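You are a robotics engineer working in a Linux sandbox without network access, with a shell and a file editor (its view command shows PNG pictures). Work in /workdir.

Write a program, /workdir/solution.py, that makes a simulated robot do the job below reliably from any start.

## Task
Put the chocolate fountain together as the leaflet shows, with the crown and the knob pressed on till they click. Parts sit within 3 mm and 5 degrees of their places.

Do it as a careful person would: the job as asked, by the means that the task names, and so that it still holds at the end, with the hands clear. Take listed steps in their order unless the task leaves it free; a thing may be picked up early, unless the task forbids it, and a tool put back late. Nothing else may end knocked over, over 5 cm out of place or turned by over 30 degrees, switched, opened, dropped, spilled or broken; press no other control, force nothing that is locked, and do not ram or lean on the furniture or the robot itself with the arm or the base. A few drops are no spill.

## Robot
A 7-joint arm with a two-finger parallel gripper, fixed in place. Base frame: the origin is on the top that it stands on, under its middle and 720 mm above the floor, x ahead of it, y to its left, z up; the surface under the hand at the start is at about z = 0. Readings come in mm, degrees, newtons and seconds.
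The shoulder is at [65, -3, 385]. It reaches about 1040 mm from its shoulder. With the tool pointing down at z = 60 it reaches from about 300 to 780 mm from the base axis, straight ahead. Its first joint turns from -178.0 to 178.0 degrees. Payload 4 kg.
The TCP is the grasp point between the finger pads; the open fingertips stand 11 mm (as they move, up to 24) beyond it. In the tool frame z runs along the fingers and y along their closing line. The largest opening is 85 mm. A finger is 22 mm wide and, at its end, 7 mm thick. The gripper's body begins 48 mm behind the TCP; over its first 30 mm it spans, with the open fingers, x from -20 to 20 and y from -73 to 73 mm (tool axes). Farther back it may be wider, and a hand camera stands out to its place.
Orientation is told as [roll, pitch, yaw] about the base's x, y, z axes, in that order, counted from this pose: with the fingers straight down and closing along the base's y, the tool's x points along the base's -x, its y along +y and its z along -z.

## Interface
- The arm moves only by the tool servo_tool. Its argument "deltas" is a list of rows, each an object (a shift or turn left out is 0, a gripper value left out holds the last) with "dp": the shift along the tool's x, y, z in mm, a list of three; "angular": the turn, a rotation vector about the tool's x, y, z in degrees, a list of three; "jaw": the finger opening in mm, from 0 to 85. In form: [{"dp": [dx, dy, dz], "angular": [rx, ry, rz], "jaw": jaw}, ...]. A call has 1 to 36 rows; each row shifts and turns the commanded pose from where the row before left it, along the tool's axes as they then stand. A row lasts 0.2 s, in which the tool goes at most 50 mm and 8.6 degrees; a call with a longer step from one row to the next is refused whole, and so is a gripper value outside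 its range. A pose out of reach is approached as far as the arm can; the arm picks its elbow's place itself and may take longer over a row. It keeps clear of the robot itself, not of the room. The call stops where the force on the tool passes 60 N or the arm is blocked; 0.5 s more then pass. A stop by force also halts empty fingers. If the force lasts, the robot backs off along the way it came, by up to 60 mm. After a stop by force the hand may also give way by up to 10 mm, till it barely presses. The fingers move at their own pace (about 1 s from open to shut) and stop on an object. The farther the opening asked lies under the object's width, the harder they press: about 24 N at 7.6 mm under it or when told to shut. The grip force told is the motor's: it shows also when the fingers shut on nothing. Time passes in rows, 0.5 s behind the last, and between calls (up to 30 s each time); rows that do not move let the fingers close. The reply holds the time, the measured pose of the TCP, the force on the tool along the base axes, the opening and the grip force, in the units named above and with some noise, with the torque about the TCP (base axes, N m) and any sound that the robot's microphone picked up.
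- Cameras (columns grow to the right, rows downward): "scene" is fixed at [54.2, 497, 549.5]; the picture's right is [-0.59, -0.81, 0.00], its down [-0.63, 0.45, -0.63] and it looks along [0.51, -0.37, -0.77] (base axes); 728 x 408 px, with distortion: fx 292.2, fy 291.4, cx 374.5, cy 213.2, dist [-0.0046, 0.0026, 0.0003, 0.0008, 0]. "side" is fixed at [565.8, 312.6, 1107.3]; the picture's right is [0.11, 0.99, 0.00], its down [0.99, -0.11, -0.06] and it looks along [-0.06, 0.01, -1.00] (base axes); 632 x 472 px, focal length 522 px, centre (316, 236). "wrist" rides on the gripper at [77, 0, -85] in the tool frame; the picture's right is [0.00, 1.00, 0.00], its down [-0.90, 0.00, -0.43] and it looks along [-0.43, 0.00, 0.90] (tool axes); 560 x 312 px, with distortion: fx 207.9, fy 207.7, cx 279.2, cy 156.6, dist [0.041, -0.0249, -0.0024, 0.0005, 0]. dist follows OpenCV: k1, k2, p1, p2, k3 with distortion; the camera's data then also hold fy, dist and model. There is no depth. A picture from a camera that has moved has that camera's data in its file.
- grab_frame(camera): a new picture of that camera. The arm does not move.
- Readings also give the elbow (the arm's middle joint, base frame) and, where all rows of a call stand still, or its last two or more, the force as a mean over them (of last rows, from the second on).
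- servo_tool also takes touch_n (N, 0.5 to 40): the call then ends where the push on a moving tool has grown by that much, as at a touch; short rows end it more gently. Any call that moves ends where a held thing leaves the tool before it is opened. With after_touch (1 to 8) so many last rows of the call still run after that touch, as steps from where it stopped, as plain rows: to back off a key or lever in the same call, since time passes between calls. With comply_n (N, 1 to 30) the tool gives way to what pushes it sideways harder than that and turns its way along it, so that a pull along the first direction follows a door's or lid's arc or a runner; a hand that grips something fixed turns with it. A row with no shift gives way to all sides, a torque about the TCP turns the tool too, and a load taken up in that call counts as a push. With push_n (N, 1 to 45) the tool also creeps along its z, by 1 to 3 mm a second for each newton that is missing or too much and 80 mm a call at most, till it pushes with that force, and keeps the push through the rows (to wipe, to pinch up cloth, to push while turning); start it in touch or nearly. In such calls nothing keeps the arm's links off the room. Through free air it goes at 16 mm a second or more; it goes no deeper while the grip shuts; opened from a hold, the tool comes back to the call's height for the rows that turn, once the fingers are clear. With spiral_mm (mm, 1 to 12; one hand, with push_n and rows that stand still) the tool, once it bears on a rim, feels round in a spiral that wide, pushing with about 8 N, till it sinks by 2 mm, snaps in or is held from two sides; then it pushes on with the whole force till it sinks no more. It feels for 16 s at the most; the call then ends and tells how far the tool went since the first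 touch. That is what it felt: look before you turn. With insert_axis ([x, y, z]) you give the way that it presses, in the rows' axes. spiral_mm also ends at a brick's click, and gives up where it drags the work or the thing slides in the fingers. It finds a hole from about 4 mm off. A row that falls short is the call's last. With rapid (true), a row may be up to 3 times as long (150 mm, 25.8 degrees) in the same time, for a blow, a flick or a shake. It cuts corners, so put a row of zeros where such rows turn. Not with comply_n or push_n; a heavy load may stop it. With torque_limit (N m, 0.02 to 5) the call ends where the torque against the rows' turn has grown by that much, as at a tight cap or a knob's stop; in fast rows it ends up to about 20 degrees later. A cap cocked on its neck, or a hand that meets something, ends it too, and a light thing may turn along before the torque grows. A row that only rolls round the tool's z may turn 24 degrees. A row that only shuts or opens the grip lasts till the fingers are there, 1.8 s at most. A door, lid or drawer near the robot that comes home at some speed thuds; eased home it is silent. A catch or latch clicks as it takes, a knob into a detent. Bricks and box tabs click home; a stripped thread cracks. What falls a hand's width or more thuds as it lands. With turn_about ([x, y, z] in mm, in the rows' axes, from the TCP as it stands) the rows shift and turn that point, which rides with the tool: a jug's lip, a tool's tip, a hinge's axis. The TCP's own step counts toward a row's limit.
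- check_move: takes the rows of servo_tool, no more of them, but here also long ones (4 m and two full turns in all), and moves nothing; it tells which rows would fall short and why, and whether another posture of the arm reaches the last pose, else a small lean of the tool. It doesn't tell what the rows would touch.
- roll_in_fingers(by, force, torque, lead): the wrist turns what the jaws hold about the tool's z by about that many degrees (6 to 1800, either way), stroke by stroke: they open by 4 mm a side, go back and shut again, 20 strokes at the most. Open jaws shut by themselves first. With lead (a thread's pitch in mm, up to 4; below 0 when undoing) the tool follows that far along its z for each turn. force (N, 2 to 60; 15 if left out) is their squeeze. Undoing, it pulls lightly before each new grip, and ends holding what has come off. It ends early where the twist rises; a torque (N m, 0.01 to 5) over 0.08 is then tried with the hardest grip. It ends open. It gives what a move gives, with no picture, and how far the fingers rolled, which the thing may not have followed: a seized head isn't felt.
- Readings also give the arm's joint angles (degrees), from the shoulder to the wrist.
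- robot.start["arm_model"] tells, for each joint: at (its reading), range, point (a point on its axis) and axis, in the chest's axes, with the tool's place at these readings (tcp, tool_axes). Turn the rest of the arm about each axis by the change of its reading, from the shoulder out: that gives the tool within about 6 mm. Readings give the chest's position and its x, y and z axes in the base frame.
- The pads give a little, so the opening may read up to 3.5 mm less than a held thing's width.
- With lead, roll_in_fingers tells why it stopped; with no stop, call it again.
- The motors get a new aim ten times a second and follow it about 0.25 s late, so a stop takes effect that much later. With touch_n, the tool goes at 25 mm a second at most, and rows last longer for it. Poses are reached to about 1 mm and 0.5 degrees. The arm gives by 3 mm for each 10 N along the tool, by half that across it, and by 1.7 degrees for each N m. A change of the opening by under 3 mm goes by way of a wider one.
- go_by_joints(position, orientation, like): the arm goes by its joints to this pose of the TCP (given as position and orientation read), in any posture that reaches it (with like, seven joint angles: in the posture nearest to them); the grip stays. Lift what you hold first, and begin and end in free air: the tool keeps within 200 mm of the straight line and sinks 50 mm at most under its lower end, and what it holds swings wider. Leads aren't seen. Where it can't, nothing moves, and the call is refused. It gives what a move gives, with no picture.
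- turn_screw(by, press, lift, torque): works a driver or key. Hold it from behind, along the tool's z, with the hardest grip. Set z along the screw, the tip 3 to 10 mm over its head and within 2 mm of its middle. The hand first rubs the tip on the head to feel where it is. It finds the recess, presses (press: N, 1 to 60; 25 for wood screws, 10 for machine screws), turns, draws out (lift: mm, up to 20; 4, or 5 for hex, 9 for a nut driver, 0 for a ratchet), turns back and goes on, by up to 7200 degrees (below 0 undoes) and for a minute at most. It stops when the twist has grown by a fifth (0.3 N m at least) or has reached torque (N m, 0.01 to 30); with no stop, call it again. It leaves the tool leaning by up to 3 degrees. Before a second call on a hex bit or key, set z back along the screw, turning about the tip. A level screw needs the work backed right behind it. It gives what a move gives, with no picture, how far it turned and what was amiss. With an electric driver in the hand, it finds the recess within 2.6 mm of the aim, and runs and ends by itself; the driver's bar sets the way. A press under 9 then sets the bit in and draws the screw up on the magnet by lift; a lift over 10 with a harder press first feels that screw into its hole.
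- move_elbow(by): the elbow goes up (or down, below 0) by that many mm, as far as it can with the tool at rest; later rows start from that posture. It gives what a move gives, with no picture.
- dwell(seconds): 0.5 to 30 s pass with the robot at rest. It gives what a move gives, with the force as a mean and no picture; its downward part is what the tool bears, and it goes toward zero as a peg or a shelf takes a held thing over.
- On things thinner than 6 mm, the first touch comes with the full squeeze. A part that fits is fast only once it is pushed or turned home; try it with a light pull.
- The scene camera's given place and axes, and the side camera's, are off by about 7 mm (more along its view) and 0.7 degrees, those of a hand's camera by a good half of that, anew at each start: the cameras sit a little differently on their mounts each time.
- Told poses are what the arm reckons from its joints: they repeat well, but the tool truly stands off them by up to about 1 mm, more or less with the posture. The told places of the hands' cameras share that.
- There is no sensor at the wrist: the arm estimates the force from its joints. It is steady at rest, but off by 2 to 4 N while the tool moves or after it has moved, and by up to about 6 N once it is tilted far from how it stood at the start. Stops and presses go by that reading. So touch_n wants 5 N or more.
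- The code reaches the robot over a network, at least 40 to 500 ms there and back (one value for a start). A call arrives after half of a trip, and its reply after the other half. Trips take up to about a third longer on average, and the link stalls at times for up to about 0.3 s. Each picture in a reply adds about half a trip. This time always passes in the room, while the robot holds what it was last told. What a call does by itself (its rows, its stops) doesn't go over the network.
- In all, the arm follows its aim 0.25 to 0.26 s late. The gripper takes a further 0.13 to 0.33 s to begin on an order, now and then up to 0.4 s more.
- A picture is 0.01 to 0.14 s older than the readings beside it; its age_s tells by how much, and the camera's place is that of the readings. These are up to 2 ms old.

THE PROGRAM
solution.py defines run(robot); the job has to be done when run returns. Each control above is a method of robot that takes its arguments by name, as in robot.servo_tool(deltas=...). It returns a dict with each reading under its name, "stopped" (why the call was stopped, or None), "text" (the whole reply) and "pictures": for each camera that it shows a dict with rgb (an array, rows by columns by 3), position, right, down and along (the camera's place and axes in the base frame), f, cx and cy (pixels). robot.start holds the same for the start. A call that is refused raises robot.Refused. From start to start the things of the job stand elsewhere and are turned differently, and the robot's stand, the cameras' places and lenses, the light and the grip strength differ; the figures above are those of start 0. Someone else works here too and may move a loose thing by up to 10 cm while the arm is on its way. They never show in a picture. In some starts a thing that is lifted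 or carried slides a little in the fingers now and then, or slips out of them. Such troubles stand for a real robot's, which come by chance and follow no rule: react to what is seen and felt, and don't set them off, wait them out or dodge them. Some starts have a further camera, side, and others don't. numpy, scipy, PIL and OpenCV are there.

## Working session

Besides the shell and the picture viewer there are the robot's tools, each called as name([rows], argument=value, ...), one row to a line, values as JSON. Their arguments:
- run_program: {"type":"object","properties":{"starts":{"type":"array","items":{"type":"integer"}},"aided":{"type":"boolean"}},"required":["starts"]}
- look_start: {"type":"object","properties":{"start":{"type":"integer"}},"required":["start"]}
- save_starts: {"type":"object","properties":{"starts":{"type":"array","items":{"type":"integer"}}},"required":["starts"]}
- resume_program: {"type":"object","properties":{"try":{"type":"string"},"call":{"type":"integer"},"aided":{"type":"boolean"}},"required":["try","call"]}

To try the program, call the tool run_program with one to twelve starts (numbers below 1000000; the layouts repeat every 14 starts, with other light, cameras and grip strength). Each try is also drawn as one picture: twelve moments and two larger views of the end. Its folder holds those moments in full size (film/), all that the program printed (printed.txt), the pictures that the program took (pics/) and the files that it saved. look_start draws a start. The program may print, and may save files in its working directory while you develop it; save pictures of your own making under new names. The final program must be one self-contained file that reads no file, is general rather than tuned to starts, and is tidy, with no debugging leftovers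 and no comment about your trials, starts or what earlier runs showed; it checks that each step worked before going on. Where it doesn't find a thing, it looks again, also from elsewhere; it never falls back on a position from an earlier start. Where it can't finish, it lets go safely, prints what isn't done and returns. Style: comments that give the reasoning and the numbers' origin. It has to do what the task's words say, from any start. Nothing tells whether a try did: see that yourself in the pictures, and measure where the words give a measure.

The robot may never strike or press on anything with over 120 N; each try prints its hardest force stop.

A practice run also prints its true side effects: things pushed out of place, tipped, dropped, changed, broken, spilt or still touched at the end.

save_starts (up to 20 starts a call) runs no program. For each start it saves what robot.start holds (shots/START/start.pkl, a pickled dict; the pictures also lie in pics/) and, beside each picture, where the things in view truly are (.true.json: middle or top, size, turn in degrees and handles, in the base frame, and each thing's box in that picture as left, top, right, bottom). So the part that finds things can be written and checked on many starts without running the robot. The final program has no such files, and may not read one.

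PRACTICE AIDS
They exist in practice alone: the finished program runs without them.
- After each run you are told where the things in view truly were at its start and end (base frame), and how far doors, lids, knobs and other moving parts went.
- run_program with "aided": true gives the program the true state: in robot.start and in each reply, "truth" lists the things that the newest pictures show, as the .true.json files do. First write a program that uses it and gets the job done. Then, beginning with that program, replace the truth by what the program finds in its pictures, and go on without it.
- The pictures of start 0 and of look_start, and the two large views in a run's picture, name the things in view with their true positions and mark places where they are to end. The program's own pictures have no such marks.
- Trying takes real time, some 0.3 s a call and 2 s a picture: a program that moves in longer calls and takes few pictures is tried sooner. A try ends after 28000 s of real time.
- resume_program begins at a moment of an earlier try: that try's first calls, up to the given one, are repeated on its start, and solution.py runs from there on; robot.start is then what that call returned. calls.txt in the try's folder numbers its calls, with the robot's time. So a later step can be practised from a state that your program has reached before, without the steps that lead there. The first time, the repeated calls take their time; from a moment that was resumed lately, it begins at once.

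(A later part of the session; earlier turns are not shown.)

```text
truly, at the start (base frame, mm): chocolate fountain base middle [408.0, 402.0, 43.0], turned 76.0 degrees; fountain basin middle [366.0, 53.0, 27.0], turned 92.0 degrees; fountain auger middle [512.0, 36.0, 92.0], turned 92.0 degrees; fountain tower middle [514.0, -35.0, 92.0], turned 92.0 degrees; largest fountain tier middle [331.0, 617.0, 22.0], turned 87.0 degrees; large fountain tier middle [482.0, 738.0, 22.0], turned 87.0 degrees; small fountain tier middle [476.0, 601.0, 22.0], turned 87.0 degrees; smallest fountain tier middle [333.0, 757.0, 22.0], turned 87.0 degrees; fountain crown middle [510.0, 101.0, 21.0], turned 92.0 degrees; control knob middle [508.0, 168.0, 19.0], turned 92.0 degrees; blue drying board middle [411.0, 55.0, 12.0], turned 92.0 degrees
truly, at the end (base frame, mm): chocolate fountain base middle [408.0, 402.0, 43.0], turned 76.0 degrees; fountain basin middle [366.0, 53.0, 27.0], turned 92.0 degrees; fountain auger middle [512.0, 36.0, 92.0], turned 92.0 degrees; fountain tower middle [514.0, -35.0, 92.0], turned 92.0 degrees; largest fountain tier middle [331.0, 617.0, 22.0], turned 87.0 degrees; large fountain tier middle [482.0, 738.0, 22.0], turned 87.0 degrees; small fountain tier middle [476.0, 601.0, 22.0], turned 87.0 degrees; smallest fountain tier middle [333.0, 757.0, 22.0], turned 87.0 degrees; fountain crown middle [510.0, 101.0, 21.0], turned 92.0 degrees; control knob middle [508.0, 168.0, 19.0], turned 92.0 degrees; leaflet middle [106.0, 443.0, 133.0], turned 96.0 degrees; teal drying board middle [404.0, 674.0, 5.0], turned 87.0 degrees; blue drying board middle [411.0, 55.0, 12.0], turned 92.0 degrees
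1798059163.3187876
         t2 p[553.4, 280.2, 380.3] err[0.2 0.  0.3] [0. 0. 0.] F[-1.5, -0.6, -1.2] w85.0 g0.1  
home     t10 p[486.0, 60.0, 308.5] err[0.4 0.  0.2] [-0.3  0.  -0.1] F[-1.0, -0.5, 1.6] w85.0 g0.2  
[13.7, 16.0, 5.7, 108.1, 0.2, 46.2, -8.5]
         t11 p[486.0, 60.0, 308.3] err[ 0.4  0.  -0. ] [-0.3  0.1 -0.1] F[-0.8, -0.7, 1.5] w85.0 g0.0  {'mean force': [-0.96, -0.74, 1.72]}
         t15 p[440.0, 133.3, 251.2] err[ 0.  -0.2  0.2] [-0.1 -0.3  0.1] F[-2.3, -1.5, -0.2] w85.0 g0.0  
[5.1, 25.0, -19.3, 108.0, 11.0, 48.5, 60.1]
         t20 p[436.5, 323.2, 225.0] err[-0.3 -0.  -1. ] [ 0.1 -0.  -0. ] F[-2.2, -0.1, 0.3] w85.0 g0.1  
[50.1, 36.2, 15.3, 92.1, -11.3, 53.2, -75.8]
         t24 p[437.3, 396.8, 226.1] err[0.5 0.  0.1] [-0.2 -0.1  0.2] F[-0.6, -0.6, 0.1] w85.0 g0.1  
[41.7, 42.1, -8.4, 79.5, 6.8, 59.0, -6.3]
         t27 p[385.1, 606.5, 235.9] err[ 0.2  0.1 -1. ] [ 0.  -0.2 -0.1] F[-1.0, 0.0, 0.8] w85.0 g0.0  
[58.6, 42.8, -6.3, 84.9, 14.3, 23.0, -13.8]
         t30 p[429.4, 625.5, 240.5] err[-0.7 -0.6  0. ] [0.2 0.1 0.3] F[-1.8, -0.1, 0.0] w85.0 g0.0  
[39.6, 70.3, -46.2, 31.0, 19.0, 78.5, 71.8]
         t34 p[363.2, 395.9, 225.4] err[-0.  -0.9 -0.6] [ 0.2 -0.1 -0.2] F[0.2, -2.0, -1.6] w85.0 g0.1  
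[29.8, 42.1, -38.0, 90.3, 29.2, 57.6, 58.4]
         t36 p[424.2, 385.6, 152.7] err[-0.4  0.2 -0.5] [ 0.2  0.1 -0. ] F[0.4, -0.2, 0.8] w85.0 g0.0  
[10.6, 58.3, -46.2, 85.2, 23.2, 50.9, 79.6]
         t40 p[441.2, 436.0, 142.8] err[-1.  -0.2 -1.3] [-0.1 -0.1  0.2] F[-1.4, -2.1, -0.4] w85.0 g0.0  
[45.0, 68.6, -10.8, 42.0, 8.3, 89.9, -7.1]
         t44 p[414.0, 395.2, 145.5] err[-0.4 -0.4 -0.5] [ 0.3 -0.3 -0. ] F[-1.2, -0.5, -0.1] w85.0 g0.0  
[54.3, 46.4, 10.6, 88.5, -10.6, 45.7, -84.6]
         t48 p[385.0, 378.6, 139.8] err[-0.1 -0.5 -1. ] [-0.2 -0.1  0.1] F[-1.9, -0.1, 0.5] w85.0 g0.1  
[57.1, 38.2, 8.6, 121.7, 29.1, -5.0, -35.9]
1798059241.0944324

start 7: the program ran to its end; ended at 49 s after 24 calls; force stops 0; side effects: none; picture: runs/009_start7/film.png
truly, at the start (base frame, mm): chocolate fountain base middle [402.0, 346.0, 43.0], turned 120.0 degrees; fountain basin middle [360.0, 55.0, 27.0], turned 93.0 degrees; fountain auger middle [506.0, 40.0, 92.0], turned 93.0 degrees; fountain tower middle [509.0, -31.0, 92.0], turned 93.0 degrees; largest fountain tier middle [345.0, 575.0, 22.0], turned 91.0 degrees; large fountain tier middle [487.0, 705.0, 22.0], turned 91.0 degrees; small fountain tier middle [490.0, 567.0, 22.0], turned 91.0 degrees; smallest fountain tier middle [337.0, 715.0, 22.0], turned 91.0 degrees; fountain crown middle [503.0, 105.0, 21.0], turned 93.0 degrees; control knob middle [500.0, 172.0, 19.0], turned 93.0 degrees; leaflet middle [135.0, 481.0, 133.0], turned 87.0 degrees
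truly, at the end (base frame, mm): chocolate fountain base middle [402.0, 346.0, 43.0], turned 120.0 degrees; fountain basin middle [360.0, 55.0, 27.0], turned 93.0 degrees; fountain auger middle [506.0, 40.0, 92.0], turned 93.0 degrees; fountain tower middle [509.0, -31.0, 92.0], turned 93.0 degrees; largest fountain tier middle [345.0, 575.0, 22.0], turned 91.0 degrees; large fountain tier middle [487.0, 705.0, 22.0], turned 91.0 degrees; small fountain tier middle [490.0, 567.0, 22.0], turned 91.0 degrees; smallest fountain tier middle [337.0, 715.0, 22.0], turned 91.0 degrees; fountain crown middle [503.0, 105.0, 21.0], turned 93.0 degrees; control knob middle [500.0, 172.0, 19.0], turned 93.0 degrees; leaflet middle [135.0, 481.0, 133.0], turned 87.0 degrees; blue drying board middle [405.0, 58.0, 12.0], turned 93.0 degrees; teal drying board middle [414.0, 636.0, 5.0], turned 91.0 degrees
1798059050.6380503
         t1 p[131.1, 440.5, 380.3] err[-0.3 -0.3  0.3] [0.1 0.  0. ] F[-1.4, 0.1, 0.6] w85.2 g0.0  
home     t8 p[485.7, 60.1, 308.4] err[0.1 0.1 0.1] [0.1 0.1 0. ] F[0.0, -0.5, -0.3] w85.2 g0.0  
[11.8, 16.0, 3.7, 108.1, 0.5, 46.1, -8.8]
         t9 p[485.7, 60.1, 308.3] err[ 0.1  0.1 -0. ] [0.1 0.  0. ] F[0.2, -0.4, -0.3] w85.2 g0.0  {'mean force': [0.02, -0.44, -0.29]}
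         t13 p[440.0, 133.2, 251.0] err[ 0.  -0.3  0. ] [-0.1 -0.2  0.2] F[-0.2, 0.4, 1.0] w85.2 g0.0  
[5.5, 25.0, -18.8, 107.8, 10.7, 48.7, 60.4]
         t18 p[436.8, 322.9, 225.4] err[ 0.  -0.3 -0.6] [-0.1  0.  -0.3] F[-0.5, 0.0, 0.4] w85.2 g0.1  
[50.6, 36.3, 16.0, 91.9, -11.5, 53.6, -76.0]
         t22 p[437.5, 397.1, 225.3] err[ 0.7  0.3 -0.7] [-0.1 -0.1  0. ] F[-0.8, 0.2, 0.2] w85.2 g0.0  
[42.0, 42.2, -7.9, 79.5, 6.5, 58.8, -6.3]
         t26 p[384.6, 606.1, 235.8] err[-0.3 -0.3 -1.1] [-0.3 -0.1 -0.1] F[1.3, 0.7, -1.8] w85.2 g0.1  
[58.9, 42.8, -6.0, 84.7, 13.8, 23.4, -13.6]
         t29 p[429.6, 625.7, 240.4] err[-0.5 -0.4 -0.1] [-0.1 -0.2  0.1] F[0.1, -0.3, -0.9] w85.2 g0.1  
[40.0, 70.3, -45.6, 30.6, 18.8, 78.8, 71.6]
         t33 p[363.3, 396.1, 225.2] err[ 0.1 -0.7 -0.8] [ 0.1 -0.3  0.1] F[-2.4, -0.7, 1.5] w85.2 g0.1  
[30.2, 42.0, -37.5, 90.4, 29.1, 57.4, 58.6]
         t35 p[417.8, 329.5, 152.6] err[-0.8  0.1 -0.6] [ 0.3  0.2 -0.1] F[-2.1, 0.3, 1.2] w85.2 g0.2  
[3.6, 55.6, -46.7, 93.2, 23.0, 47.7, 82.8]
         t40 p[436.0, 379.6, 142.7] err[-0.2 -0.6 -1.4] [ 0.1  0.1 -0. ] F[-2.3, 0.4, 2.2] w85.2 g0.2  
[41.1, 61.4, -9.3, 58.6, 7.4, 80.5, -4.7]
         t44 p[408.9, 339.7, 145.0] err[ 0.5  0.1 -1. ] [0.3 0.1 0.1] F[-0.6, 0.1, -1.7] w85.2 g0.1  
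[52.1, 42.7, 12.8, 97.9, -13.7, 40.9, -77.1]
         t48 p[378.4, 322.9, 139.8] err[-0.7 -0.2 -1. ] [-0.1  0.   0.4] F[-0.4, 1.1, 0.2] w85.2 g0.1  
[52.4, 36.0, 9.7, 130.3, 26.6, -12.1, -27.8]
1798059142.3058913

start 8: the program ran to its end; ended at 44 s after 24 calls; force stops 0; side effects: none; picture: runs/009_start8/film.png
truly, at the start (base frame, mm): chocolate fountain base middle [424.0, 361.0, 43.0], turned 94.0 degrees; fountain basin middle [365.0, 53.0, 27.0], turned 90.0 degrees; fountain auger middle [510.0, 32.0, 92.0], turned 90.0 degrees; fountain tower middle [510.0, -39.0, 92.0], turned 90.0 degrees; largest fountain tier middle [335.0, 570.0, 22.0], turned 93.0 degrees; large fountain tier middle [474.0, 705.0, 22.0], turned 93.0 degrees; small fountain tier middle [481.0, 567.0, 22.0], turned 93.0 degrees; smallest fountain tier middle [324.0, 710.0, 22.0], turned 93.0 degrees; fountain crown middle [510.0, 97.0, 21.0], turned 90.0 degrees; control knob middle [510.0, 164.0, 19.0], turned 90.0 degrees; blue drying board middle [410.0, 54.0, 12.0], turned 90.0 degrees
truly, at the end (base frame, mm): chocolate fountain base middle [424.0, 361.0, 43.0], turned 94.0 degrees; fountain basin middle [365.0, 53.0, 27.0], turned 90.0 degrees; fountain auger middle [510.0, 32.0, 92.0], turned 90.0 degrees; fountain tower middle [510.0, -39.0, 92.0], turned 90.0 degrees; largest fountain tier middle [335.0, 570.0, 22.0], turned 93.0 degrees; large fountain tier middle [474.0, 705.0, 22.0], turned 93.0 degrees; small fountain tier middle [481.0, 567.0, 22.0], turned 93.0 degrees; smallest fountain tier middle [324.0, 710.0, 22.0], turned 93.0 degrees; fountain crown middle [510.0, 97.0, 21.0], turned 90.0 degrees; control knob middle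 [510.0, 164.0, 19.0], turned 90.0 degrees; leaflet middle [109.0, 409.0, 133.0], turned 92.0 degrees; blue drying board middle [410.0, 54.0, 12.0], turned 90.0 degrees; teal drying board middle [403.0, 633.0, 5.0], turned 93.0 degrees
1798059164.2388988
         t1 p[464.5, 101.9, 380.1] err[-0.5  0.2  0.1] [-0.  -0.1 -0. ] F[0.1, -1.1, -0.6] w85.3 g0.0  
home     t9 p[485.7, 60.0, 308.3] err[ 0.1  0.  -0. ] [-0.2 -0.  -0. ] F[-1.1, -1.6, -0.2] w85.3 g0.0  
[10.1, 16.0, 1.1, 108.0, 2.0, 46.2, -10.2]
         t10 p[485.7, 60.1, 308.3] err[ 0.1  0.1 -0. ] [-0.2 -0.   0.1] F[-1.0, -1.5, -0.2] w85.3 g0.0  {'mean force': [-0.96, -1.52, -0.35]}
         t14 p[439.6, 133.7, 250.8] err[-0.4  0.2 -0.2] [-0.2  0.  -0.1] F[0.6, -1.2, 0.0] w85.3 g0.1  
[5.5, 25.1, -18.9, 107.7, 10.7, 48.9, 60.1]
         t18 p[436.3, 323.1, 225.6] err[-0.5 -0.1 -0.4] [-0.2  0.1 -0.2] F[-0.5, -2.0, -0.6] w85.3 g0.1  
[50.5, 36.3, 15.8, 91.8, -11.4, 53.7, -76.0]
         t22 p[437.2, 397.0, 225.2] err[ 0.4  0.2 -0.8] [-0.2 -0.1  0.3] F[0.7, -2.9, 0.4] w85.3 g0.1  
[41.9, 42.2, -8.2, 79.6, 6.6, 58.8, -6.1]
         t25 p[385.3, 605.6, 236.0] err[ 0.4 -0.8 -0.9] [-0.3 -0.1  0.1] F[1.1, -1.6, -0.9] w85.3 g0.1  
[58.6, 42.8, -6.3, 84.7, 13.9, 23.5, -13.4]
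         t28 p[429.5, 625.9, 239.9] err[-0.6 -0.2 -0.6] [0.  0.  0.2] F[-0.7, -0.8, -2.1] w85.3 g0.1  
[40.0, 70.5, -45.9, 30.3, 18.9, 79.0, 71.8]
         t30 p[363.4, 396.1, 225.2] err[ 0.2 -0.7 -0.8] [0.3 0.  0.1] F[-0.3, 0.1, -0.2] w85.3 g0.0  
[29.9, 42.1, -37.9, 90.2, 29.1, 57.6, 58.8]
         t32 p[440.5, 344.1, 151.8] err[-0.1 -0.3 -1.4] [-0.  -0.   0.1] F[1.3, 0.9, -0.3] w85.3 g0.0  
[5.5, 57.7, -46.3, 87.2, 23.2, 51.4, 83.6]
         t36 p[457.2, 395.3, 143.4] err[-1.   0.1 -0.7] [ 0.  -0.1  0.1] F[-0.4, 0.3, -0.1] w85.3 g0.1  
[41.2, 65.2, -10.1, 49.7, 8.6, 85.7, -4.1]
         t40 p[429.7, 354.3, 145.0] err[-0.7 -0.3 -1. ] [-0.1  0.1  0.1] F[1.9, 0.0, -1.2] w85.3 g0.0  
[50.7, 45.0, 11.5, 92.1, -11.7, 44.1, -78.9]
         t43 p[401.0, 337.1, 140.6] err[-0.1 -1.  -0.2] [ 0.  -0.3  0.1] F[2.0, -0.8, -1.4] w85.3 g0.1  
[49.6, 37.1, 7.0, 125.7, 27.8, -8.8, -28.3]
1798059237.7776904

start 9: the program ran to its end; ended at 44 s after 24 calls; force stops 0; side effects: none; picture: runs/009_start9/film.png
truly, at the start (base frame, mm): chocolate fountain base middle [383.0, 338.0, 43.0], turned 107.0 degrees; fountain basin middle [359.0, 54.0, 27.0], turned 93.0 degrees; fountain auger middle [505.0, 39.0, 92.0], turned 93.0 degrees; fountain tower middle [508.0, -32.0, 92.0], turned 93.0 degrees; largest fountain tier middle [341.0, 590.0, 22.0], turned 86.0 degrees; large fountain tier middle [495.0, 707.0, 22.0], turned 86.0 degrees; small fountain tier middle [484.0, 570.0, 22.0], turned 86.0 degrees; smallest fountain tier middle [346.0, 730.0, 22.0], turned 86.0 degrees; fountain crown middle [501.0, 104.0, 21.0], turned 93.0 degrees; control knob middle [498.0, 171.0, 19.0], turned 93.0 degrees; blue drying board middle [404.0, 56.0, 12.0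], turned 93.0 degrees
truly, at the end (base frame, mm): chocolate fountain base middle [383.0, 338.0, 43.0], turned 107.0 degrees; fountain basin middle [359.0, 54.0, 27.0], turned 93.0 degrees; fountain auger middle [505.0, 39.0, 92.0], turned 93.0 degrees; fountain tower middle [508.0, -32.0, 92.0], turned 93.0 degrees; largest fountain tier middle [341.0, 590.0, 22.0], turned 86.0 degrees; large fountain tier middle [495.0, 707.0, 22.0], turned 86.0 degrees; small fountain tier middle [484.0, 570.0, 22.0], turned 86.0 degrees; smallest fountain tier middle [346.0, 730.0, 22.0], turned 86.0 degrees; fountain crown middle [501.0, 104.0, 21.0], turned 93.0 degrees; control knob middle [498.0, 171.0, 19.0], turned 93.0 degrees; leaflet middle [115.0, 388.0, 133.0], turned 86.0 degrees; blue drying board middle [404.0, 56.0, 12.0], turned 93.0 degrees; teal drying board middle [415.0, 645.0, 5.0], turned 86.0 degrees
1798059050.708161
         t1 p[484.6, 41.7, 380.6] err[-0.3  0.5  0.6] [ 0.  -0.2  0. ] F[-2.2, 0.2, -1.6] w85.1 g0.0  
home     t10 p[485.6, 59.8, 308.2] err[-0.  -0.2 -0.1] [-0.1  0.2  0.1] F[-0.6, 0.6, 0.6] w85.1 g0.1  
[10.6, 16.1, 2.2, 107.9, 1.2, 46.3, -9.3]
         t11 p[485.6, 59.9, 308.3] err[-0.  -0.1 -0. ] [-0.1  0.2  0.1] F[-0.6, 0.6, 0.5] w85.1 g0.1  {'mean force': [-0.65, 0.45, 0.56]}
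         t14 p[439.5, 133.2, 251.2] err[-0.5 -0.3  0.2] [-0.2  0.1 -0. ] F[-2.4, -1.2, 0.9] w85.1 g0.0  
[4.5, 25.4, -20.2, 107.6, 11.4, 49.2, 59.6]
         t19 p[436.7, 323.6, 225.1] err[-0.1  0.4 -0.9] [ 0.1  0.1 -0. ] F[-1.7, -1.2, -0.7] w85.1 g0.0  
[50.7, 36.3, 16.4, 91.9, -12.2, 53.6, -75.1]
         t22 p[437.3, 397.1, 225.3] err[ 0.5  0.3 -0.7] [-0.1 -0.1  0. ] F[-1.0, 0.0, -1.8] w85.1 g0.1  
[42.2, 42.1, -7.4, 79.5, 5.9, 58.8, -5.8]
         t25 p[384.7, 606.7, 236.2] err[-0.2  0.3 -0.7] [-0.3  0.2 -0.2] F[-1.7, 1.2, -1.3] w85.1 g0.0  
[58.8, 42.8, -6.0, 84.4, 13.0, 23.8, -12.9]
         t28 p[430.3, 626.2, 240.1] err[ 0.2  0.1 -0.4] [ 0.2 -0.1  0. ] F[-0.8, 0.3, -1.1] w85.1 g0.1  
[39.8, 70.2, -45.3, 30.9, 18.2, 78.4, 71.8]
         t31 p[363.3, 396.2, 225.4] err[ 0.1 -0.6 -0.6] [0.4 0.1 0.1] F[-1.0, 1.5, 0.0] w85.1 g0.1  
[30.0, 42.0, -37.3, 90.2, 28.5, 57.4, 59.3]
         t33 p[398.7, 321.5, 152.1] err[-0.9  0.1 -1.1] [ 0.1  0.1 -0.2] F[-1.6, 1.7, -0.6] w85.1 g0.1  
[2.7, 54.3, -47.6, 97.7, 24.3, 45.2, 80.4]
         t36 p[416.4, 372.8, 143.1] err[-0.8  0.6 -1. ] [-0.1 -0.1 -0.1] F[-2.7, -0.3, -1.8] w85.1 g0.1  
[41.5, 59.0, -9.8, 64.4, 7.6, 77.3, -6.3]
         t40 p[388.6, 331.3, 145.5] err[-0.8 -0.3 -0.5] [ 0.2 -0.1 -0.4] F[-1.3, -0.1, -0.6] w85.1 g0.1  
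[53.7, 40.8, 13.1, 102.3, -14.1, 38.3, -77.9]
         t43 p[359.7, 315.0, 139.9] err[-0.4 -0.1 -0.9] [ 0.1 -0.1 -0.2] F[-1.3, 1.1, -0.1] w85.1 g0.0  
[56.9, 35.5, 13.5, 133.9, 25.8, -15.4, -29.3]
1798059137.0708332

start 10: the program ran to its end; ended at 46 s after 24 calls; force stops 0; side effects: none; picture: runs/009_start10/film.png
truly, at the start (base frame, mm): chocolate fountain base middle [442.0, 350.0, 43.0], turned 104.0 degrees; fountain basin middle [370.0, 54.0, 27.0], turned 91.0 degrees; fountain auger middle [515.0, 35.0, 92.0], turned 91.0 degrees; fountain tower middle [517.0, -36.0, 92.0], turned 91.0 degrees; largest fountain tier middle [343.0, 611.0, 22.0], turned 90.0 degrees; large fountain tier middle [489.0, 738.0, 22.0], turned 90.0 degrees; small fountain tier middle [488.0, 600.0, 22.0], turned 90.0 degrees; smallest fountain tier middle [339.0, 751.0, 22.0], turned 90.0 degrees; fountain crown middle [514.0, 100.0, 21.0], turned 91.0 degrees; control knob middle [513.0, 167.0, 19.0], turned 91.0 degrees; blue drying board middle [415.0, 55.0, 12.0], turned 91.0 degrees
truly, at the end (base frame, mm): chocolate fountain base middle [442.0, 350.0, 43.0], turned 104.0 degrees; fountain basin middle [370.0, 54.0, 27.0], turned 91.0 degrees; fountain auger middle [515.0, 35.0, 92.0], turned 91.0 degrees; fountain tower middle [517.0, -36.0, 92.0], turned 91.0 degrees; largest fountain tier middle [343.0, 611.0, 22.0], turned 90.0 degrees; large fountain tier middle [489.0, 738.0, 22.0], turned 90.0 degrees; small fountain tier middle [488.0, 600.0, 22.0], turned 90.0 degrees; smallest fountain tier middle [339.0, 751.0, 22.0], turned 90.0 degrees; fountain crown middle [514.0, 100.0, 21.0], turned 91.0 degrees; control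 knob middle [513.0, 167.0, 19.0], turned 91.0 degrees; blue drying board middle [415.0, 55.0, 12.0], turned 91.0 degrees; leaflet middle [117.0, 465.0, 133.0], turned 100.0 degrees; teal drying board middle [414.0, 671.0, 5.0], turned 90.0 degrees
1798059108.795059
         t1 p[542.3, -21.6, 380.1] err[-0.7 -0.6  0.1] [-0.  -0.1  0. ] F[-0.3, 0.7, 0.3] w85.3 g0.1  
home     t9 p[485.3, 60.6, 308.3] err[-0.3  0.6 -0. ] [-0.3 -0.1 -0.1] F[-2.2, 2.0, -0.3] w85.3 g0.0  
[13.1, 15.9, 4.9, 108.2, 0.6, 46.0, -9.0]
         t10 p[485.3, 60.6, 308.3] err[-0.3  0.6 -0. ] [-0.2 -0.1 -0.1] F[-1.4, 2.0, 0.6] w85.3 g0.0  {'mean force': [-1.58, 2.01, 0.32]}
         t14 p[440.0, 133.1, 250.6] err[ 0.  -0.4 -0.4] [-0.  -0.1  0. ] F[-0.2, -0.1, 2.9] w85.3 g0.0  
[6.0, 25.0, -17.9, 107.9, 10.0, 48.5, 61.0]
         t18 p[436.9, 323.5, 225.9] err[ 0.1  0.3 -0.1] [0.1 0.1 0. ] F[-1.1, -0.3, 0.1] w85.3 g0.1  
[50.8, 36.3, 16.5, 91.9, -12.3, 53.6, -75.0]
         t22 p[437.4, 396.6, 225.2] err[ 0.6 -0.2 -0.8] [-0.1 -0.1  0.3] F[-1.9, 0.0, 0.5] w85.3 g0.1  
[42.3, 42.0, -7.3, 79.7, 6.0, 58.6, -5.5]
         t25 p[385.3, 605.8, 236.5] err[ 0.4 -0.6 -0.4] [-0.  -0.3 -0.1] F[-0.5, 2.2, -0.9] w85.3 g0.2  
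[59.0, 42.6, -5.6, 85.1, 13.2, 22.8, -12.9]
         t28 p[429.5, 625.5, 239.8] err[-0.6 -0.6 -0.7] [0.1 0.2 0.1] F[-0.5, 2.4, 0.3] w85.3 g0.1  
[39.9, 70.4, -45.4, 30.6, 18.2, 78.8, 71.9]
         t31 p[363.3, 395.9, 224.9] err[ 0.1 -0.9 -1.1] [ 0.1 -0.1  0.1] F[-1.3, 0.8, 0.5] w85.3 g0.1  
[30.3, 42.0, -37.2, 90.2, 28.7, 57.5, 59.1]
         t34 p[457.7, 333.2, 151.9] err[-0.9 -0.2 -1.3] [ 0.2 -0.1  0.2] F[-0.5, 1.1, 1.6] w85.3 g0.0  
[3.7, 58.8, -47.1, 85.1, 24.0, 53.4, 85.4]
         t38 p[475.4, 383.8, 142.9] err[-0.8 -0.4 -1.2] [-0.1 -0.1  0. ] F[-2.1, 1.3, 1.6] w85.3 g0.1  
[39.3, 66.2, -10.9, 47.6, 9.9, 86.9, -2.8]
         t42 p[447.8, 344.0, 144.9] err[-0.6  0.4 -1.1] [-0.  -0.1  0. ] F[-2.7, 0.1, 0.2] w85.3 g0.2  
[47.6, 45.5, 10.2, 90.9, -10.3, 44.5, -78.1]
         t45 p[418.6, 327.3, 139.9] err[-0.5  0.2 -0.9] [ 0.3 -0.   0.1] F[-1.8, 0.5, 0.3] w85.3 g0.1  
[43.8, 37.4, 3.7, 124.4, 29.5, -8.0, -26.5]
1798059196.0529172

start 11: the program ran to its end; ended at 38 s after 24 calls; force stops 0; side effects: none; picture: runs/009_start11/film.png
truly, at the start (base frame, mm): chocolate fountain base middle [391.0, 375.0, 43.0], turned 87.0 degrees; fountain basin middle [355.0, 57.0, 27.0], turned 90.0 degrees; fountain auger middle [500.0, 36.0, 92.0], turned 90.0 degrees; fountain tower middle [501.0, -35.0, 92.0], turned 90.0 degrees; largest fountain tier middle [337.0, 551.0, 22.0], turned 96.0 degrees; large fountain tier middle [467.0, 694.0, 22.0], turned 96.0 degrees; small fountain tier middle [483.0, 557.0, 22.0], turned 96.0 degrees; smallest fountain tier middle [317.0, 689.0, 22.0], turned 96.0 degrees; fountain crown middle [499.0, 101.0, 21.0], turned 90.0 degrees; control knob middle [499.0, 168.0, 19.0], turned 90.0 degrees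; blue drying board middle [400.0, 57.0, 12.0], turned 90.0 degrees
truly, at the end (base frame, mm): chocolate fountain base middle [391.0, 375.0, 43.0], turned 87.0 degrees; fountain basin middle [355.0, 57.0, 27.0], turned 90.0 degrees; fountain auger middle [500.0, 36.0, 92.0], turned 90.0 degrees; fountain tower middle [501.0, -35.0, 92.0], turned 90.0 degrees; largest fountain tier middle [337.0, 551.0, 22.0], turned 96.0 degrees; large fountain tier middle [467.0, 694.0, 22.0], turned 96.0 degrees; small fountain tier middle [483.0, 557.0, 22.0], turned 96.0 degrees; smallest fountain tier middle [317.0, 689.0, 22.0], turned 96.0 degrees; fountain crown middle [499.0, 101.0, 21.0], turned 90.0 degrees; control knob middle [499.0, 168.0, 19.0], turned 90.0 degrees; leaflet middle [115.0, 456.0, 133.0], turned 96.0 degrees; teal drying board middle [400.0, 618.0, 5.0], turned 96.0 degrees; blue drying board middle [400.0, 57.0, 12.0], turned 90.0 degrees
1798059108.1728015
         t1 p[484.4, 156.6, 380.4] err[-0.6 -0.4  0.4] [ 0.1 -0.1  0. ] F[-1.5, 1.4, 0.1] w85.1 g0.1  
home     t9 p[485.7, 59.6, 307.9] err[ 0.1 -0.4 -0.4] [ 0.1 -0.  -0.1] F[-1.2, 2.0, 0.4] w85.1 g0.1  
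[9.6, 16.0, 0.9, 108.1, 1.7, 46.0, -9.9]
         t10 p[485.7, 59.7, 307.8] err[ 0.1 -0.3 -0.5] [-0.   0.  -0.1] F[-0.7, 2.1, 0.6] w85.1 g0.0  {'mean force': [-0.86, 2.15, 0.54]}
         t13 p[439.9, 133.0, 250.5] err[-0.1 -0.5 -0.5] [-0.2 -0.2  0.1] F[-1.3, 1.0, 1.0] w85.1 g0.1  
[5.3, 25.1, -19.1, 107.9, 11.0, 48.6, 60.1]
         t17 p[436.9, 322.9, 225.3] err[ 0.1 -0.3 -0.7] [-0.2 -0.1 -0.1] F[-1.0, 1.8, 0.1] w85.1 g0.1  
[50.4, 36.3, 15.6, 91.9, -11.2, 53.5, -76.0]
         t20 p[436.7, 396.3, 225.3] err[-0.1 -0.5 -0.7] [-0.1 -0.3  0.2] F[-0.1, 1.5, 0.8] w85.1 g0.1  
[41.8, 42.0, -8.2, 80.0, 6.8, 58.4, -6.4]
         t22 p[384.7, 606.9, 236.0] err[-0.2  0.5 -0.9] [-0.1 -0.  -0.2] F[0.5, 1.2, 0.2] w85.1 g0.0  
[58.6, 42.8, -6.3, 84.7, 14.1, 23.3, -13.9]
         t25 p[429.0, 626.5, 239.4] err[-1.1  0.4 -1.1] [0.  0.1 0.1] F[0.4, 1.7, 2.1] w85.1 g0.0  
[39.9, 70.5, -46.0, 30.5, 19.0, 78.8, 71.7]
         t27 p[363.4, 396.2, 225.3] err[ 0.2 -0.6 -0.7] [ 0.4 -0.  -0.1] F[-0.8, 1.1, 1.2] w85.1 g0.0  
[29.7, 42.1, -38.0, 90.3, 29.1, 57.4, 58.6]
         t29 p[406.8, 359.0, 152.5] err[-0.8  0.6 -0.7] [ 0.2  0.1 -0.1] F[-1.5, 0.8, 2.3] w85.1 g0.1  
[7.5, 56.0, -46.6, 92.0, 23.3, 47.3, 79.4]
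         t32 p[425.0, 409.6, 143.5] err[-0.2  0.4 -0.6] [-0.2 -0.1 -0.3] F[-2.1, 0.0, -0.3] w85.1 g0.2  
[43.9, 63.5, -9.8, 53.8, 7.2, 83.4, -7.4]
         t35 p[397.6, 368.8, 145.1] err[ 0.2  0.2 -0.9] [-0.1  0.1 -0.3] F[-0.3, 1.2, 0.8] w85.1 g0.1  
[55.4, 43.9, 12.7, 94.9, -13.0, 42.7, -81.8]
         t38 p[368.2, 352.1, 140.0] err[ 0.1  0.  -0.8] [-0.1 -0.1 -0.2] F[0.8, 1.9, 0.3] w85.1 g0.1  
[59.0, 36.8, 11.9, 127.6, 26.6, -9.8, -33.4]
1798059184.6746335

start 12: the program ran to its end; ended at 40 s after 24 calls; force stops 0; side effects: none; picture: runs/009_start12/film.png
truly, at the start (base frame, mm): chocolate fountain base middle [438.0, 380.0, 43.0], turned 59.0 degrees; fountain basin middle [359.0, 48.0, 27.0], turned 92.0 degrees; fountain auger middle [505.0, 31.0, 92.0], turned 92.0 degrees; fountain tower middle [507.0, -40.0, 92.0], turned 92.0 degrees; largest fountain tier middle [344.0, 597.0, 22.0], turned 87.0 degrees; large fountain tier middle [494.0, 718.0, 22.0], turned 87.0 degrees; small fountain tier middle [488.0, 580.0, 22.0], turned 87.0 degrees; smallest fountain tier middle [345.0, 737.0, 22.0], turned 87.0 degrees; fountain crown middle [502.0, 95.0, 21.0], turned 92.0 degrees; control knob middle [500.0, 162.0, 19.0], turned 92.0 degrees; blue drying board middle [404.0, 49.0, 12.0], turned 92.0 degrees
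truly, at the end (base frame, mm): chocolate fountain base middle [438.0, 380.0, 43.0], turned 59.0 degrees; fountain basin middle [359.0, 48.0, 27.0], turned 92.0 degrees; fountain auger middle [505.0, 31.0, 92.0], turned 92.0 degrees; fountain tower middle [507.0, -40.0, 92.0], turned 92.0 degrees; largest fountain tier middle [344.0, 597.0, 22.0], turned 87.0 degrees; large fountain tier middle [494.0, 718.0, 22.0], turned 87.0 degrees; small fountain tier middle [488.0, 580.0, 22.0], turned 87.0 degrees; smallest fountain tier middle [345.0, 737.0, 22.0], turned 87.0 degrees; fountain crown middle [502.0, 95.0, 21.0], turned 92.0 degrees; control knob middle [500.0, 162.0, 19.0], turned 92.0 degrees; leaflet middle [126.0, 382.0, 133.0], turned 91.0 degrees; teal drying board middle [416.0, 653.0, 5.0], turned 87.0 degrees; blue drying board middle [404.0, 49.0, 12.0], turned 92.0 degrees
1798059167.592973
         t1 p[538.0, 73.6, 380.2] err[-0.4  0.   0.2] [ 0.1 -0.   0. ] F[-0.1, -1.1, -1.8] w85.1 g0.0  
home     t10 p[485.5, 59.7, 307.9] err[-0.1 -0.3 -0.4] [ 0.   0.2 -0.2] F[0.1, 2.6, -0.5] w85.1 g0.0  
[11.7, 16.1, 3.5, 108.0, 0.6, 46.3, -9.0]
         t10 p[485.5, 59.8, 307.7] err[-0.1 -0.2 -0.6] [ 0.   0.2 -0.1] F[0.2, 2.6, -0.5] w85.1 g0.0  {'mean force': [0.16, 2.63, -0.42]}
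         t14 p[439.7, 133.2, 250.2] err[-0.3 -0.3 -0.8] [-0.1 -0.   0.2] F[-0.3, 1.9, -3.2] w85.1 g0.0  
[5.2, 25.2, -19.1, 107.8, 10.9, 48.7, 60.4]
         t18 p[436.8, 323.1, 225.6] err[ 0.  -0.1 -0.4] [-0.1  0.  -0.3] F[0.2, 0.4, -1.7] w85.1 g0.0  
[50.5, 36.2, 15.8, 91.9, -11.4, 53.6, -76.1]
         t21 p[436.7, 397.0, 225.1] err[-0.1  0.2 -0.9] [-0.1 -0.1  0.1] F[0.4, 2.0, -1.5] w85.1 g0.1  
[41.9, 42.1, -8.1, 79.7, 6.6, 58.7, -6.3]
         t23 p[384.6, 607.1, 236.4] err[-0.3  0.7 -0.5] [-0.3 -0.1 -0. ] F[-0.4, 2.3, -1.2] w85.1 g0.0  
[58.8, 42.8, -6.2, 84.5, 14.0, 23.6, -13.6]
         t26 p[429.4, 625.6, 239.4] err[-0.7 -0.5 -1.1] [ 0.2 -0.2  0.2] F[-0.9, 1.3, -1.9] w85.1 g0.1  
[39.6, 70.1, -45.9, 31.6, 19.0, 78.0, 71.6]
         t28 p[363.2, 396.2, 225.6] err[-0.  -0.6 -0.4] [ 0.1 -0.1  0.1] F[2.0, 0.7, -2.1] w85.1 g0.1  
[30.0, 42.1, -37.8, 90.2, 29.1, 57.7, 58.7]
         t30 p[454.5, 363.8, 151.9] err[-0.1  0.4 -1.3] [ 0.1 -0.1 -0.1] F[-1.3, 0.6, 0.3] w85.1 g0.0  
[7.9, 59.4, -46.0, 82.2, 23.0, 53.7, 83.5]
         t33 p[471.9, 414.1, 143.6] err[-0.3 -0.1 -0.5] [ 0.  -0.3 -0.1] F[0.0, 0.8, -1.3] w85.1 g0.0  
[42.0, 69.2, -10.7, 40.2, 9.2, 90.9, -4.2]
         t37 p[444.2, 373.3, 145.0] err[-0.2 -0.3 -1. ] [0.1 0.1 0. ] F[1.8, 1.2, -3.1] w85.1 g0.1  
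[49.0, 47.1, 8.6, 86.8, -8.8, 46.8, -82.1]
         t40 p[414.9, 357.3, 140.3] err[-0.2  0.2 -0.5] [ 0.1 -0.3  0.1] F[0.3, 3.4, -0.3] w85.1 g0.0  
[48.7, 38.4, 4.9, 121.2, 30.9, -5.5, -31.8]
1798059234.701284

start 13: the program ran to its end; ended at 45 s after 24 calls; force stops 0; side effects: none; picture: runs/009_start13/film.png
truly, at the start (base frame, mm): chocolate fountain base middle [384.0, 335.0, 43.0], turned 87.0 degrees; fountain basin middle [361.0, 36.0, 27.0], turned 97.0 degrees; fountain auger middle [507.0, 33.0, 92.0], turned 97.0 degrees; fountain tower middle [516.0, -38.0, 92.0], turned 97.0 degrees; largest fountain tier middle [330.0, 600.0, 22.0], turned 94.0 degrees; large fountain tier middle [467.0, 736.0, 22.0], turned 94.0 degrees; small fountain tier middle [476.0, 599.0, 22.0], turned 94.0 degrees; smallest fountain tier middle [316.0, 739.0, 22.0], turned 94.0 degrees; fountain crown middle [499.0, 97.0, 21.0], turned 97.0 degrees; control knob middle [490.0, 163.0, 19.0], turned 97.0 degrees; blue drying board middle [405.0, 42.0, 12.0], turned 97.0 degrees
truly, at the end (base frame, mm): chocolate fountain base middle [384.0, 335.0, 43.0], turned 87.0 degrees; fountain basin middle [361.0, 36.0, 27.0], turned 97.0 degrees; fountain auger middle [507.0, 33.0, 92.0], turned 97.0 degrees; fountain tower middle [516.0, -38.0, 92.0], turned 97.0 degrees; largest fountain tier middle [330.0, 600.0, 22.0], turned 94.0 degrees; large fountain tier middle [467.0, 736.0, 22.0], turned 94.0 degrees; small fountain tier middle [476.0, 599.0, 22.0], turned 94.0 degrees; smallest fountain tier middle [316.0, 739.0, 22.0], turned 94.0 degrees; fountain crown middle [499.0, 97.0, 21.0], turned 97.0 degrees; control knob middle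 [490.0, 163.0, 19.0], turned 97.0 degrees; leaflet middle [128.0, 437.0, 133.0], turned 92.0 degrees; blue drying board middle [405.0, 42.0, 12.0], turned 97.0 degrees; teal drying board middle [396.0, 664.0, 5.0], turned 94.0 degrees
1798059111.8568518
         t1 p[419.3, 189.8, 380.1] err[-0.5 -0.5  0.1] [0. 0. 0.] F[2.3, 0.3, 0.0] w85.3 g0.1  
home     t10 p[485.6, 60.8, 307.9] err[-0.   0.8 -0.4] [-0.2  0.1 -0. ] F[0.4, 1.2, -0.6] w85.3 g0.1  
[10.7, 16.1, 1.9, 107.9, 1.6, 46.3, -9.9]
         t10 p[485.6, 60.7, 308.0] err[-0.   0.7 -0.3] [-0.2  0.1  0.1] F[0.2, 0.8, -0.2] w85.3 g0.0  {'mean force': [0.23, 1.08, -0.08]}
         t14 p[439.5, 133.3, 250.5] err[-0.5 -0.2 -0.5] [-0.1  0.2 -0. ] F[0.5, -0.5, -0.2] w85.3 g0.2  
[4.2, 25.4, -20.5, 107.6, 11.5, 49.1, 59.6]
         t19 p[437.2, 323.6, 225.3] err[ 0.4  0.4 -0.7] [-0.2 -0.1  0.2] F[-1.0, -0.6, -1.2] w85.3 g0.1  
[50.7, 36.3, 16.0, 91.8, -11.5, 53.5, -75.6]
         t22 p[437.3, 397.0, 225.6] err[ 0.5  0.2 -0.4] [-0.2 -0.1  0. ] F[-0.4, 0.2, -2.1] w85.3 g0.0  
[42.0, 42.1, -7.9, 79.5, 6.4, 58.9, -6.2]
         t26 p[383.8, 606.5, 235.8] err[-1.1  0.1 -1.1] [ 0.1 -0.   0.1] F[-0.7, 0.7, -1.5] w85.3 g0.0  
[58.5, 42.7, -6.4, 85.2, 13.7, 22.7, -13.2]
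         t29 p[430.0, 625.9, 240.0] err[-0.1 -0.2 -0.5] [-0.  -0.   0.1] F[-0.6, 0.6, 0.6] w85.3 g0.1  
[39.9, 70.3, -45.6, 30.7, 18.7, 78.7, 71.7]
         t32 p[362.8, 396.4, 225.3] err[-0.4 -0.4 -0.7] [ 0.1 -0.1 -0.1] F[0.6, 0.1, -1.9] w85.3 g0.0  
[30.2, 42.1, -37.5, 90.2, 28.9, 57.6, 58.7]
         t34 p[399.9, 318.8, 151.8] err[-0.7  0.4 -1.4] [ 0.3 -0.1 -0.1] F[0.8, 0.7, -0.7] w85.3 g0.0  
[2.5, 53.9, -46.8, 98.1, 23.4, 44.6, 81.7]
         t37 p[417.9, 369.8, 143.3] err[-0.3  0.6 -0.8] [0.1 0.1 0.2] F[0.7, 0.5, 0.1] w85.3 g0.0  
[41.5, 58.7, -9.0, 64.8, 6.9, 76.9, -5.2]
         t41 p[390.0, 328.6, 144.9] err[-0.4 -0.  -1.1] [ 0.2 -0.2 -0.2] F[-0.3, 1.1, -1.3] w85.3 g0.1  
[54.0, 40.9, 14.0, 102.5, -14.9, 38.1, -76.8]
         t45 p[361.0, 311.5, 139.1] err[-0.1 -0.6 -1.7] [-0.2  0.1 -0.2] F[-0.2, 1.8, -2.0] w85.3 g0.0  
[55.9, 35.4, 12.7, 133.9, 24.8, -15.0, -27.8]
1798059196.3537297

start 17: the program ran to its end; ended at 44 s after 24 calls; force stops 0; side effects: none; picture: runs/009_start17/film.png
truly, at the start (base frame, mm): chocolate fountain base middle [421.0, 366.0, 43.0], turned 86.0 degrees; fountain basin middle [366.0, 46.0, 27.0], turned 99.0 degrees; fountain auger middle [513.0, 46.0, 92.0], turned 99.0 degrees; fountain tower middle [523.0, -25.0, 92.0], turned 99.0 degrees; largest fountain tier middle [339.0, 602.0, 22.0], turned 90.0 degrees; large fountain tier middle [484.0, 730.0, 22.0], turned 90.0 degrees; small fountain tier middle [484.0, 592.0, 22.0], turned 90.0 degrees; smallest fountain tier middle [334.0, 742.0, 22.0], turned 90.0 degrees; fountain crown middle [503.0, 110.0, 21.0], turned 99.0 degrees; control knob middle [493.0, 176.0, 19.0], turned 99.0 degrees; blue drying board middle [410.0, 53.0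, 12.0], turned 99.0 degrees
truly, at the end (base frame, mm): chocolate fountain base middle [421.0, 366.0, 43.0], turned 86.0 degrees; fountain basin middle [366.0, 46.0, 27.0], turned 99.0 degrees; fountain auger middle [513.0, 46.0, 92.0], turned 99.0 degrees; fountain tower middle [523.0, -25.0, 92.0], turned 99.0 degrees; largest fountain tier middle [339.0, 602.0, 22.0], turned 90.0 degrees; large fountain tier middle [484.0, 730.0, 22.0], turned 90.0 degrees; small fountain tier middle [484.0, 592.0, 22.0], turned 90.0 degrees; smallest fountain tier middle [334.0, 742.0, 22.0], turned 90.0 degrees; fountain crown middle [503.0, 110.0, 21.0], turned 99.0 degrees; control knob middle [493.0, 176.0, 19.0], turned 99.0 degrees; leaflet middle [99.0, 402.0, 133.0], turned 99.0 degrees; blue drying board middle [410.0, 53.0, 12.0], turned 99.0 degrees; teal drying board middle [409.0, 662.0, 5.0], turned 90.0 degrees
1798059166.504792
         t1 p[511.5, -54.8, 380.4] err[-0.3  0.2  0.4] [ 0.  -0.1  0. ] F[0.2, 0.8, -0.2] w85.1 g0.0  
home     t9 p[485.4, 59.6, 308.8] err[-0.2 -0.4  0.5] [0.2 0.  0.1] F[-1.1, -0.7, -0.3] w85.1 g0.1  
[12.6, 15.8, 4.9, 108.2, -0.3, 46.0, -7.7]
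         t10 p[485.4, 59.6, 308.4] err[-0.2 -0.4  0.1] [0.2 0.  0.1] F[-0.7, -0.4, -0.2] w85.1 g0.1  {'mean force': [-0.71, -0.19, -0.35]}
         t14 p[440.1, 133.2, 250.7] err[ 0.1 -0.3 -0.3] [ 0.2 -0.2 -0. ] F[-2.4, -0.6, -0.2] w85.1 g0.1  
[6.1, 24.8, -17.6, 108.0, 9.7, 48.3, 61.3]
         t18 p[437.1, 323.4, 225.0] err[ 0.3  0.2 -1. ] [-0.1  0.1 -0.1] F[-1.9, -0.1, -1.1] w85.1 g0.1  
[51.1, 36.4, 16.8, 91.8, -12.3, 53.6, -75.1]
         t22 p[437.4, 396.2, 225.2] err[ 0.6 -0.6 -0.8] [-0.3 -0.1  0. ] F[-0.8, -0.6, 0.0] w85.1 g0.1  
[42.5, 42.0, -7.0, 79.7, 5.8, 58.7, -5.7]
         t25 p[384.7, 606.8, 236.3] err[-0.2  0.4 -0.6] [-0.2 -0.2 -0.1] F[0.0, 0.8, 1.4] w85.1 g0.1  
[59.2, 42.7, -5.4, 84.7, 12.9, 23.3, -12.8]
         t28 p[429.6, 625.9, 239.0] err[-0.5 -0.2 -1.5] [0.  0.3 0.3] F[-0.7, -1.9, 0.9] w85.1 g0.1  
[40.1, 70.6, -45.1, 30.1, 18.0, 79.2, 72.2]
         t31 p[362.8, 396.2, 225.7] err[-0.4 -0.6 -0.3] [-0.  -0.1 -0.2] F[0.8, 2.8, 1.4] w85.1 g0.1  
[29.8, 42.3, -38.4, 90.0, 29.6, 58.1, 58.0]
         t33 p[437.3, 350.2, 152.0] err[-0.3  0.8 -1.2] [0.  0.1 0.2] F[0.4, -1.5, 0.9] w85.1 g0.0  
[6.1, 58.0, -46.9, 87.0, 23.8, 51.5, 82.6]
         t37 p[454.8, 400.6, 143.1] err[-0.4  0.4 -1. ] [ 0.1 -0.1  0.2] F[-2.5, -1.0, 0.5] w85.1 g0.0  
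[41.5, 65.5, -10.7, 49.1, 8.9, 85.9, -4.7]
         t40 p[427.4, 359.7, 145.1] err[ 0.   0.1 -0.9] [ 0.1 -0.2  0. ] F[-0.8, 2.1, 0.2] w85.1 g0.1  
[51.0, 45.1, 11.0, 91.9, -11.1, 43.9, -80.2]
         t44 p[397.5, 343.0, 139.2] err[-0.6 -0.1 -1.6] [-0.1 -0.1  0.1] F[-1.6, -0.3, 0.0] w85.1 g0.0  
[51.0, 37.3, 7.5, 125.3, 28.6, -8.4, -30.0]
1798059237.3295865
```

```bash
cd /workdir; ls runs; for d in runs/009*; do echo $d $(head -1 $d/printed.txt) $(tail -1 $d/printed.txt); done; grep -v "^ " runs/009_start10/printed.txt | cut -c1-150
```

```text
002_start4
003_start7
004_start7
005_start0
006_start0
007_start0
008_start1
008_start2
008_start3
009_start10
009_start11
009_start12
009_start13
009_start17
009_start2
009_start4
009_start5
009_start6
009_start7
009_start8
009_start9
runs/009_start10 1798059108.795059 1798059196.0529172
runs/009_start11 1798059108.1728015 1798059184.6746335
runs/009_start12 1798059167.592973 1798059234.701284
runs/009_start13 1798059111.8568518 1798059196.3537297
runs/009_start17 1798059166.504792 1798059237.3295865
runs/009_start2 1798059049.7843878 1798059134.6277494
runs/009_start4 1798059049.993392 1798059132.3229566
runs/009_start5 1798059104.19989 1798059179.1081085
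runs/009_start6 1798059163.3187876 1798059241.0944324
runs/009_start7 1798059050.6380503 1798059142.3058913
runs/009_start8 1798059164.2388988 1798059237.7776904
runs/009_start9 1798059050.708161 1798059137.0708332
1798059108.795059
home     t9 p[485.3, 60.6, 308.3] err[-0.3  0.6 -0. ] [-0.3 -0.1 -0.1] F[-2.2, 2.0, -0.3] w85.3 g0.0  
[13.1, 15.9, 4.9, 108.2, 0.6, 46.0, -9.0]
[6.0, 25.0, -17.9, 107.9, 10.0, 48.5, 61.0]
[50.8, 36.3, 16.5, 91.9, -12.3, 53.6, -75.0]
[42.3, 42.0, -7.3, 79.7, 6.0, 58.6, -5.5]
[59.0, 42.6, -5.6, 85.1, 13.2, 22.8, -12.9]
[39.9, 70.4, -45.4, 30.6, 18.2, 78.8, 71.9]
[30.3, 42.0, -37.2, 90.2, 28.7, 57.5, 59.1]
[3.7, 58.8, -47.1, 85.1, 24.0, 53.4, 85.4]
[39.3, 66.2, -10.9, 47.6, 9.9, 86.9, -2.8]
[47.6, 45.5, 10.2, 90.9, -10.3, 44.5, -78.1]
[43.8, 37.4, 3.7, 124.4, 29.5, -8.0, -26.5]
1798059196.0529172
```

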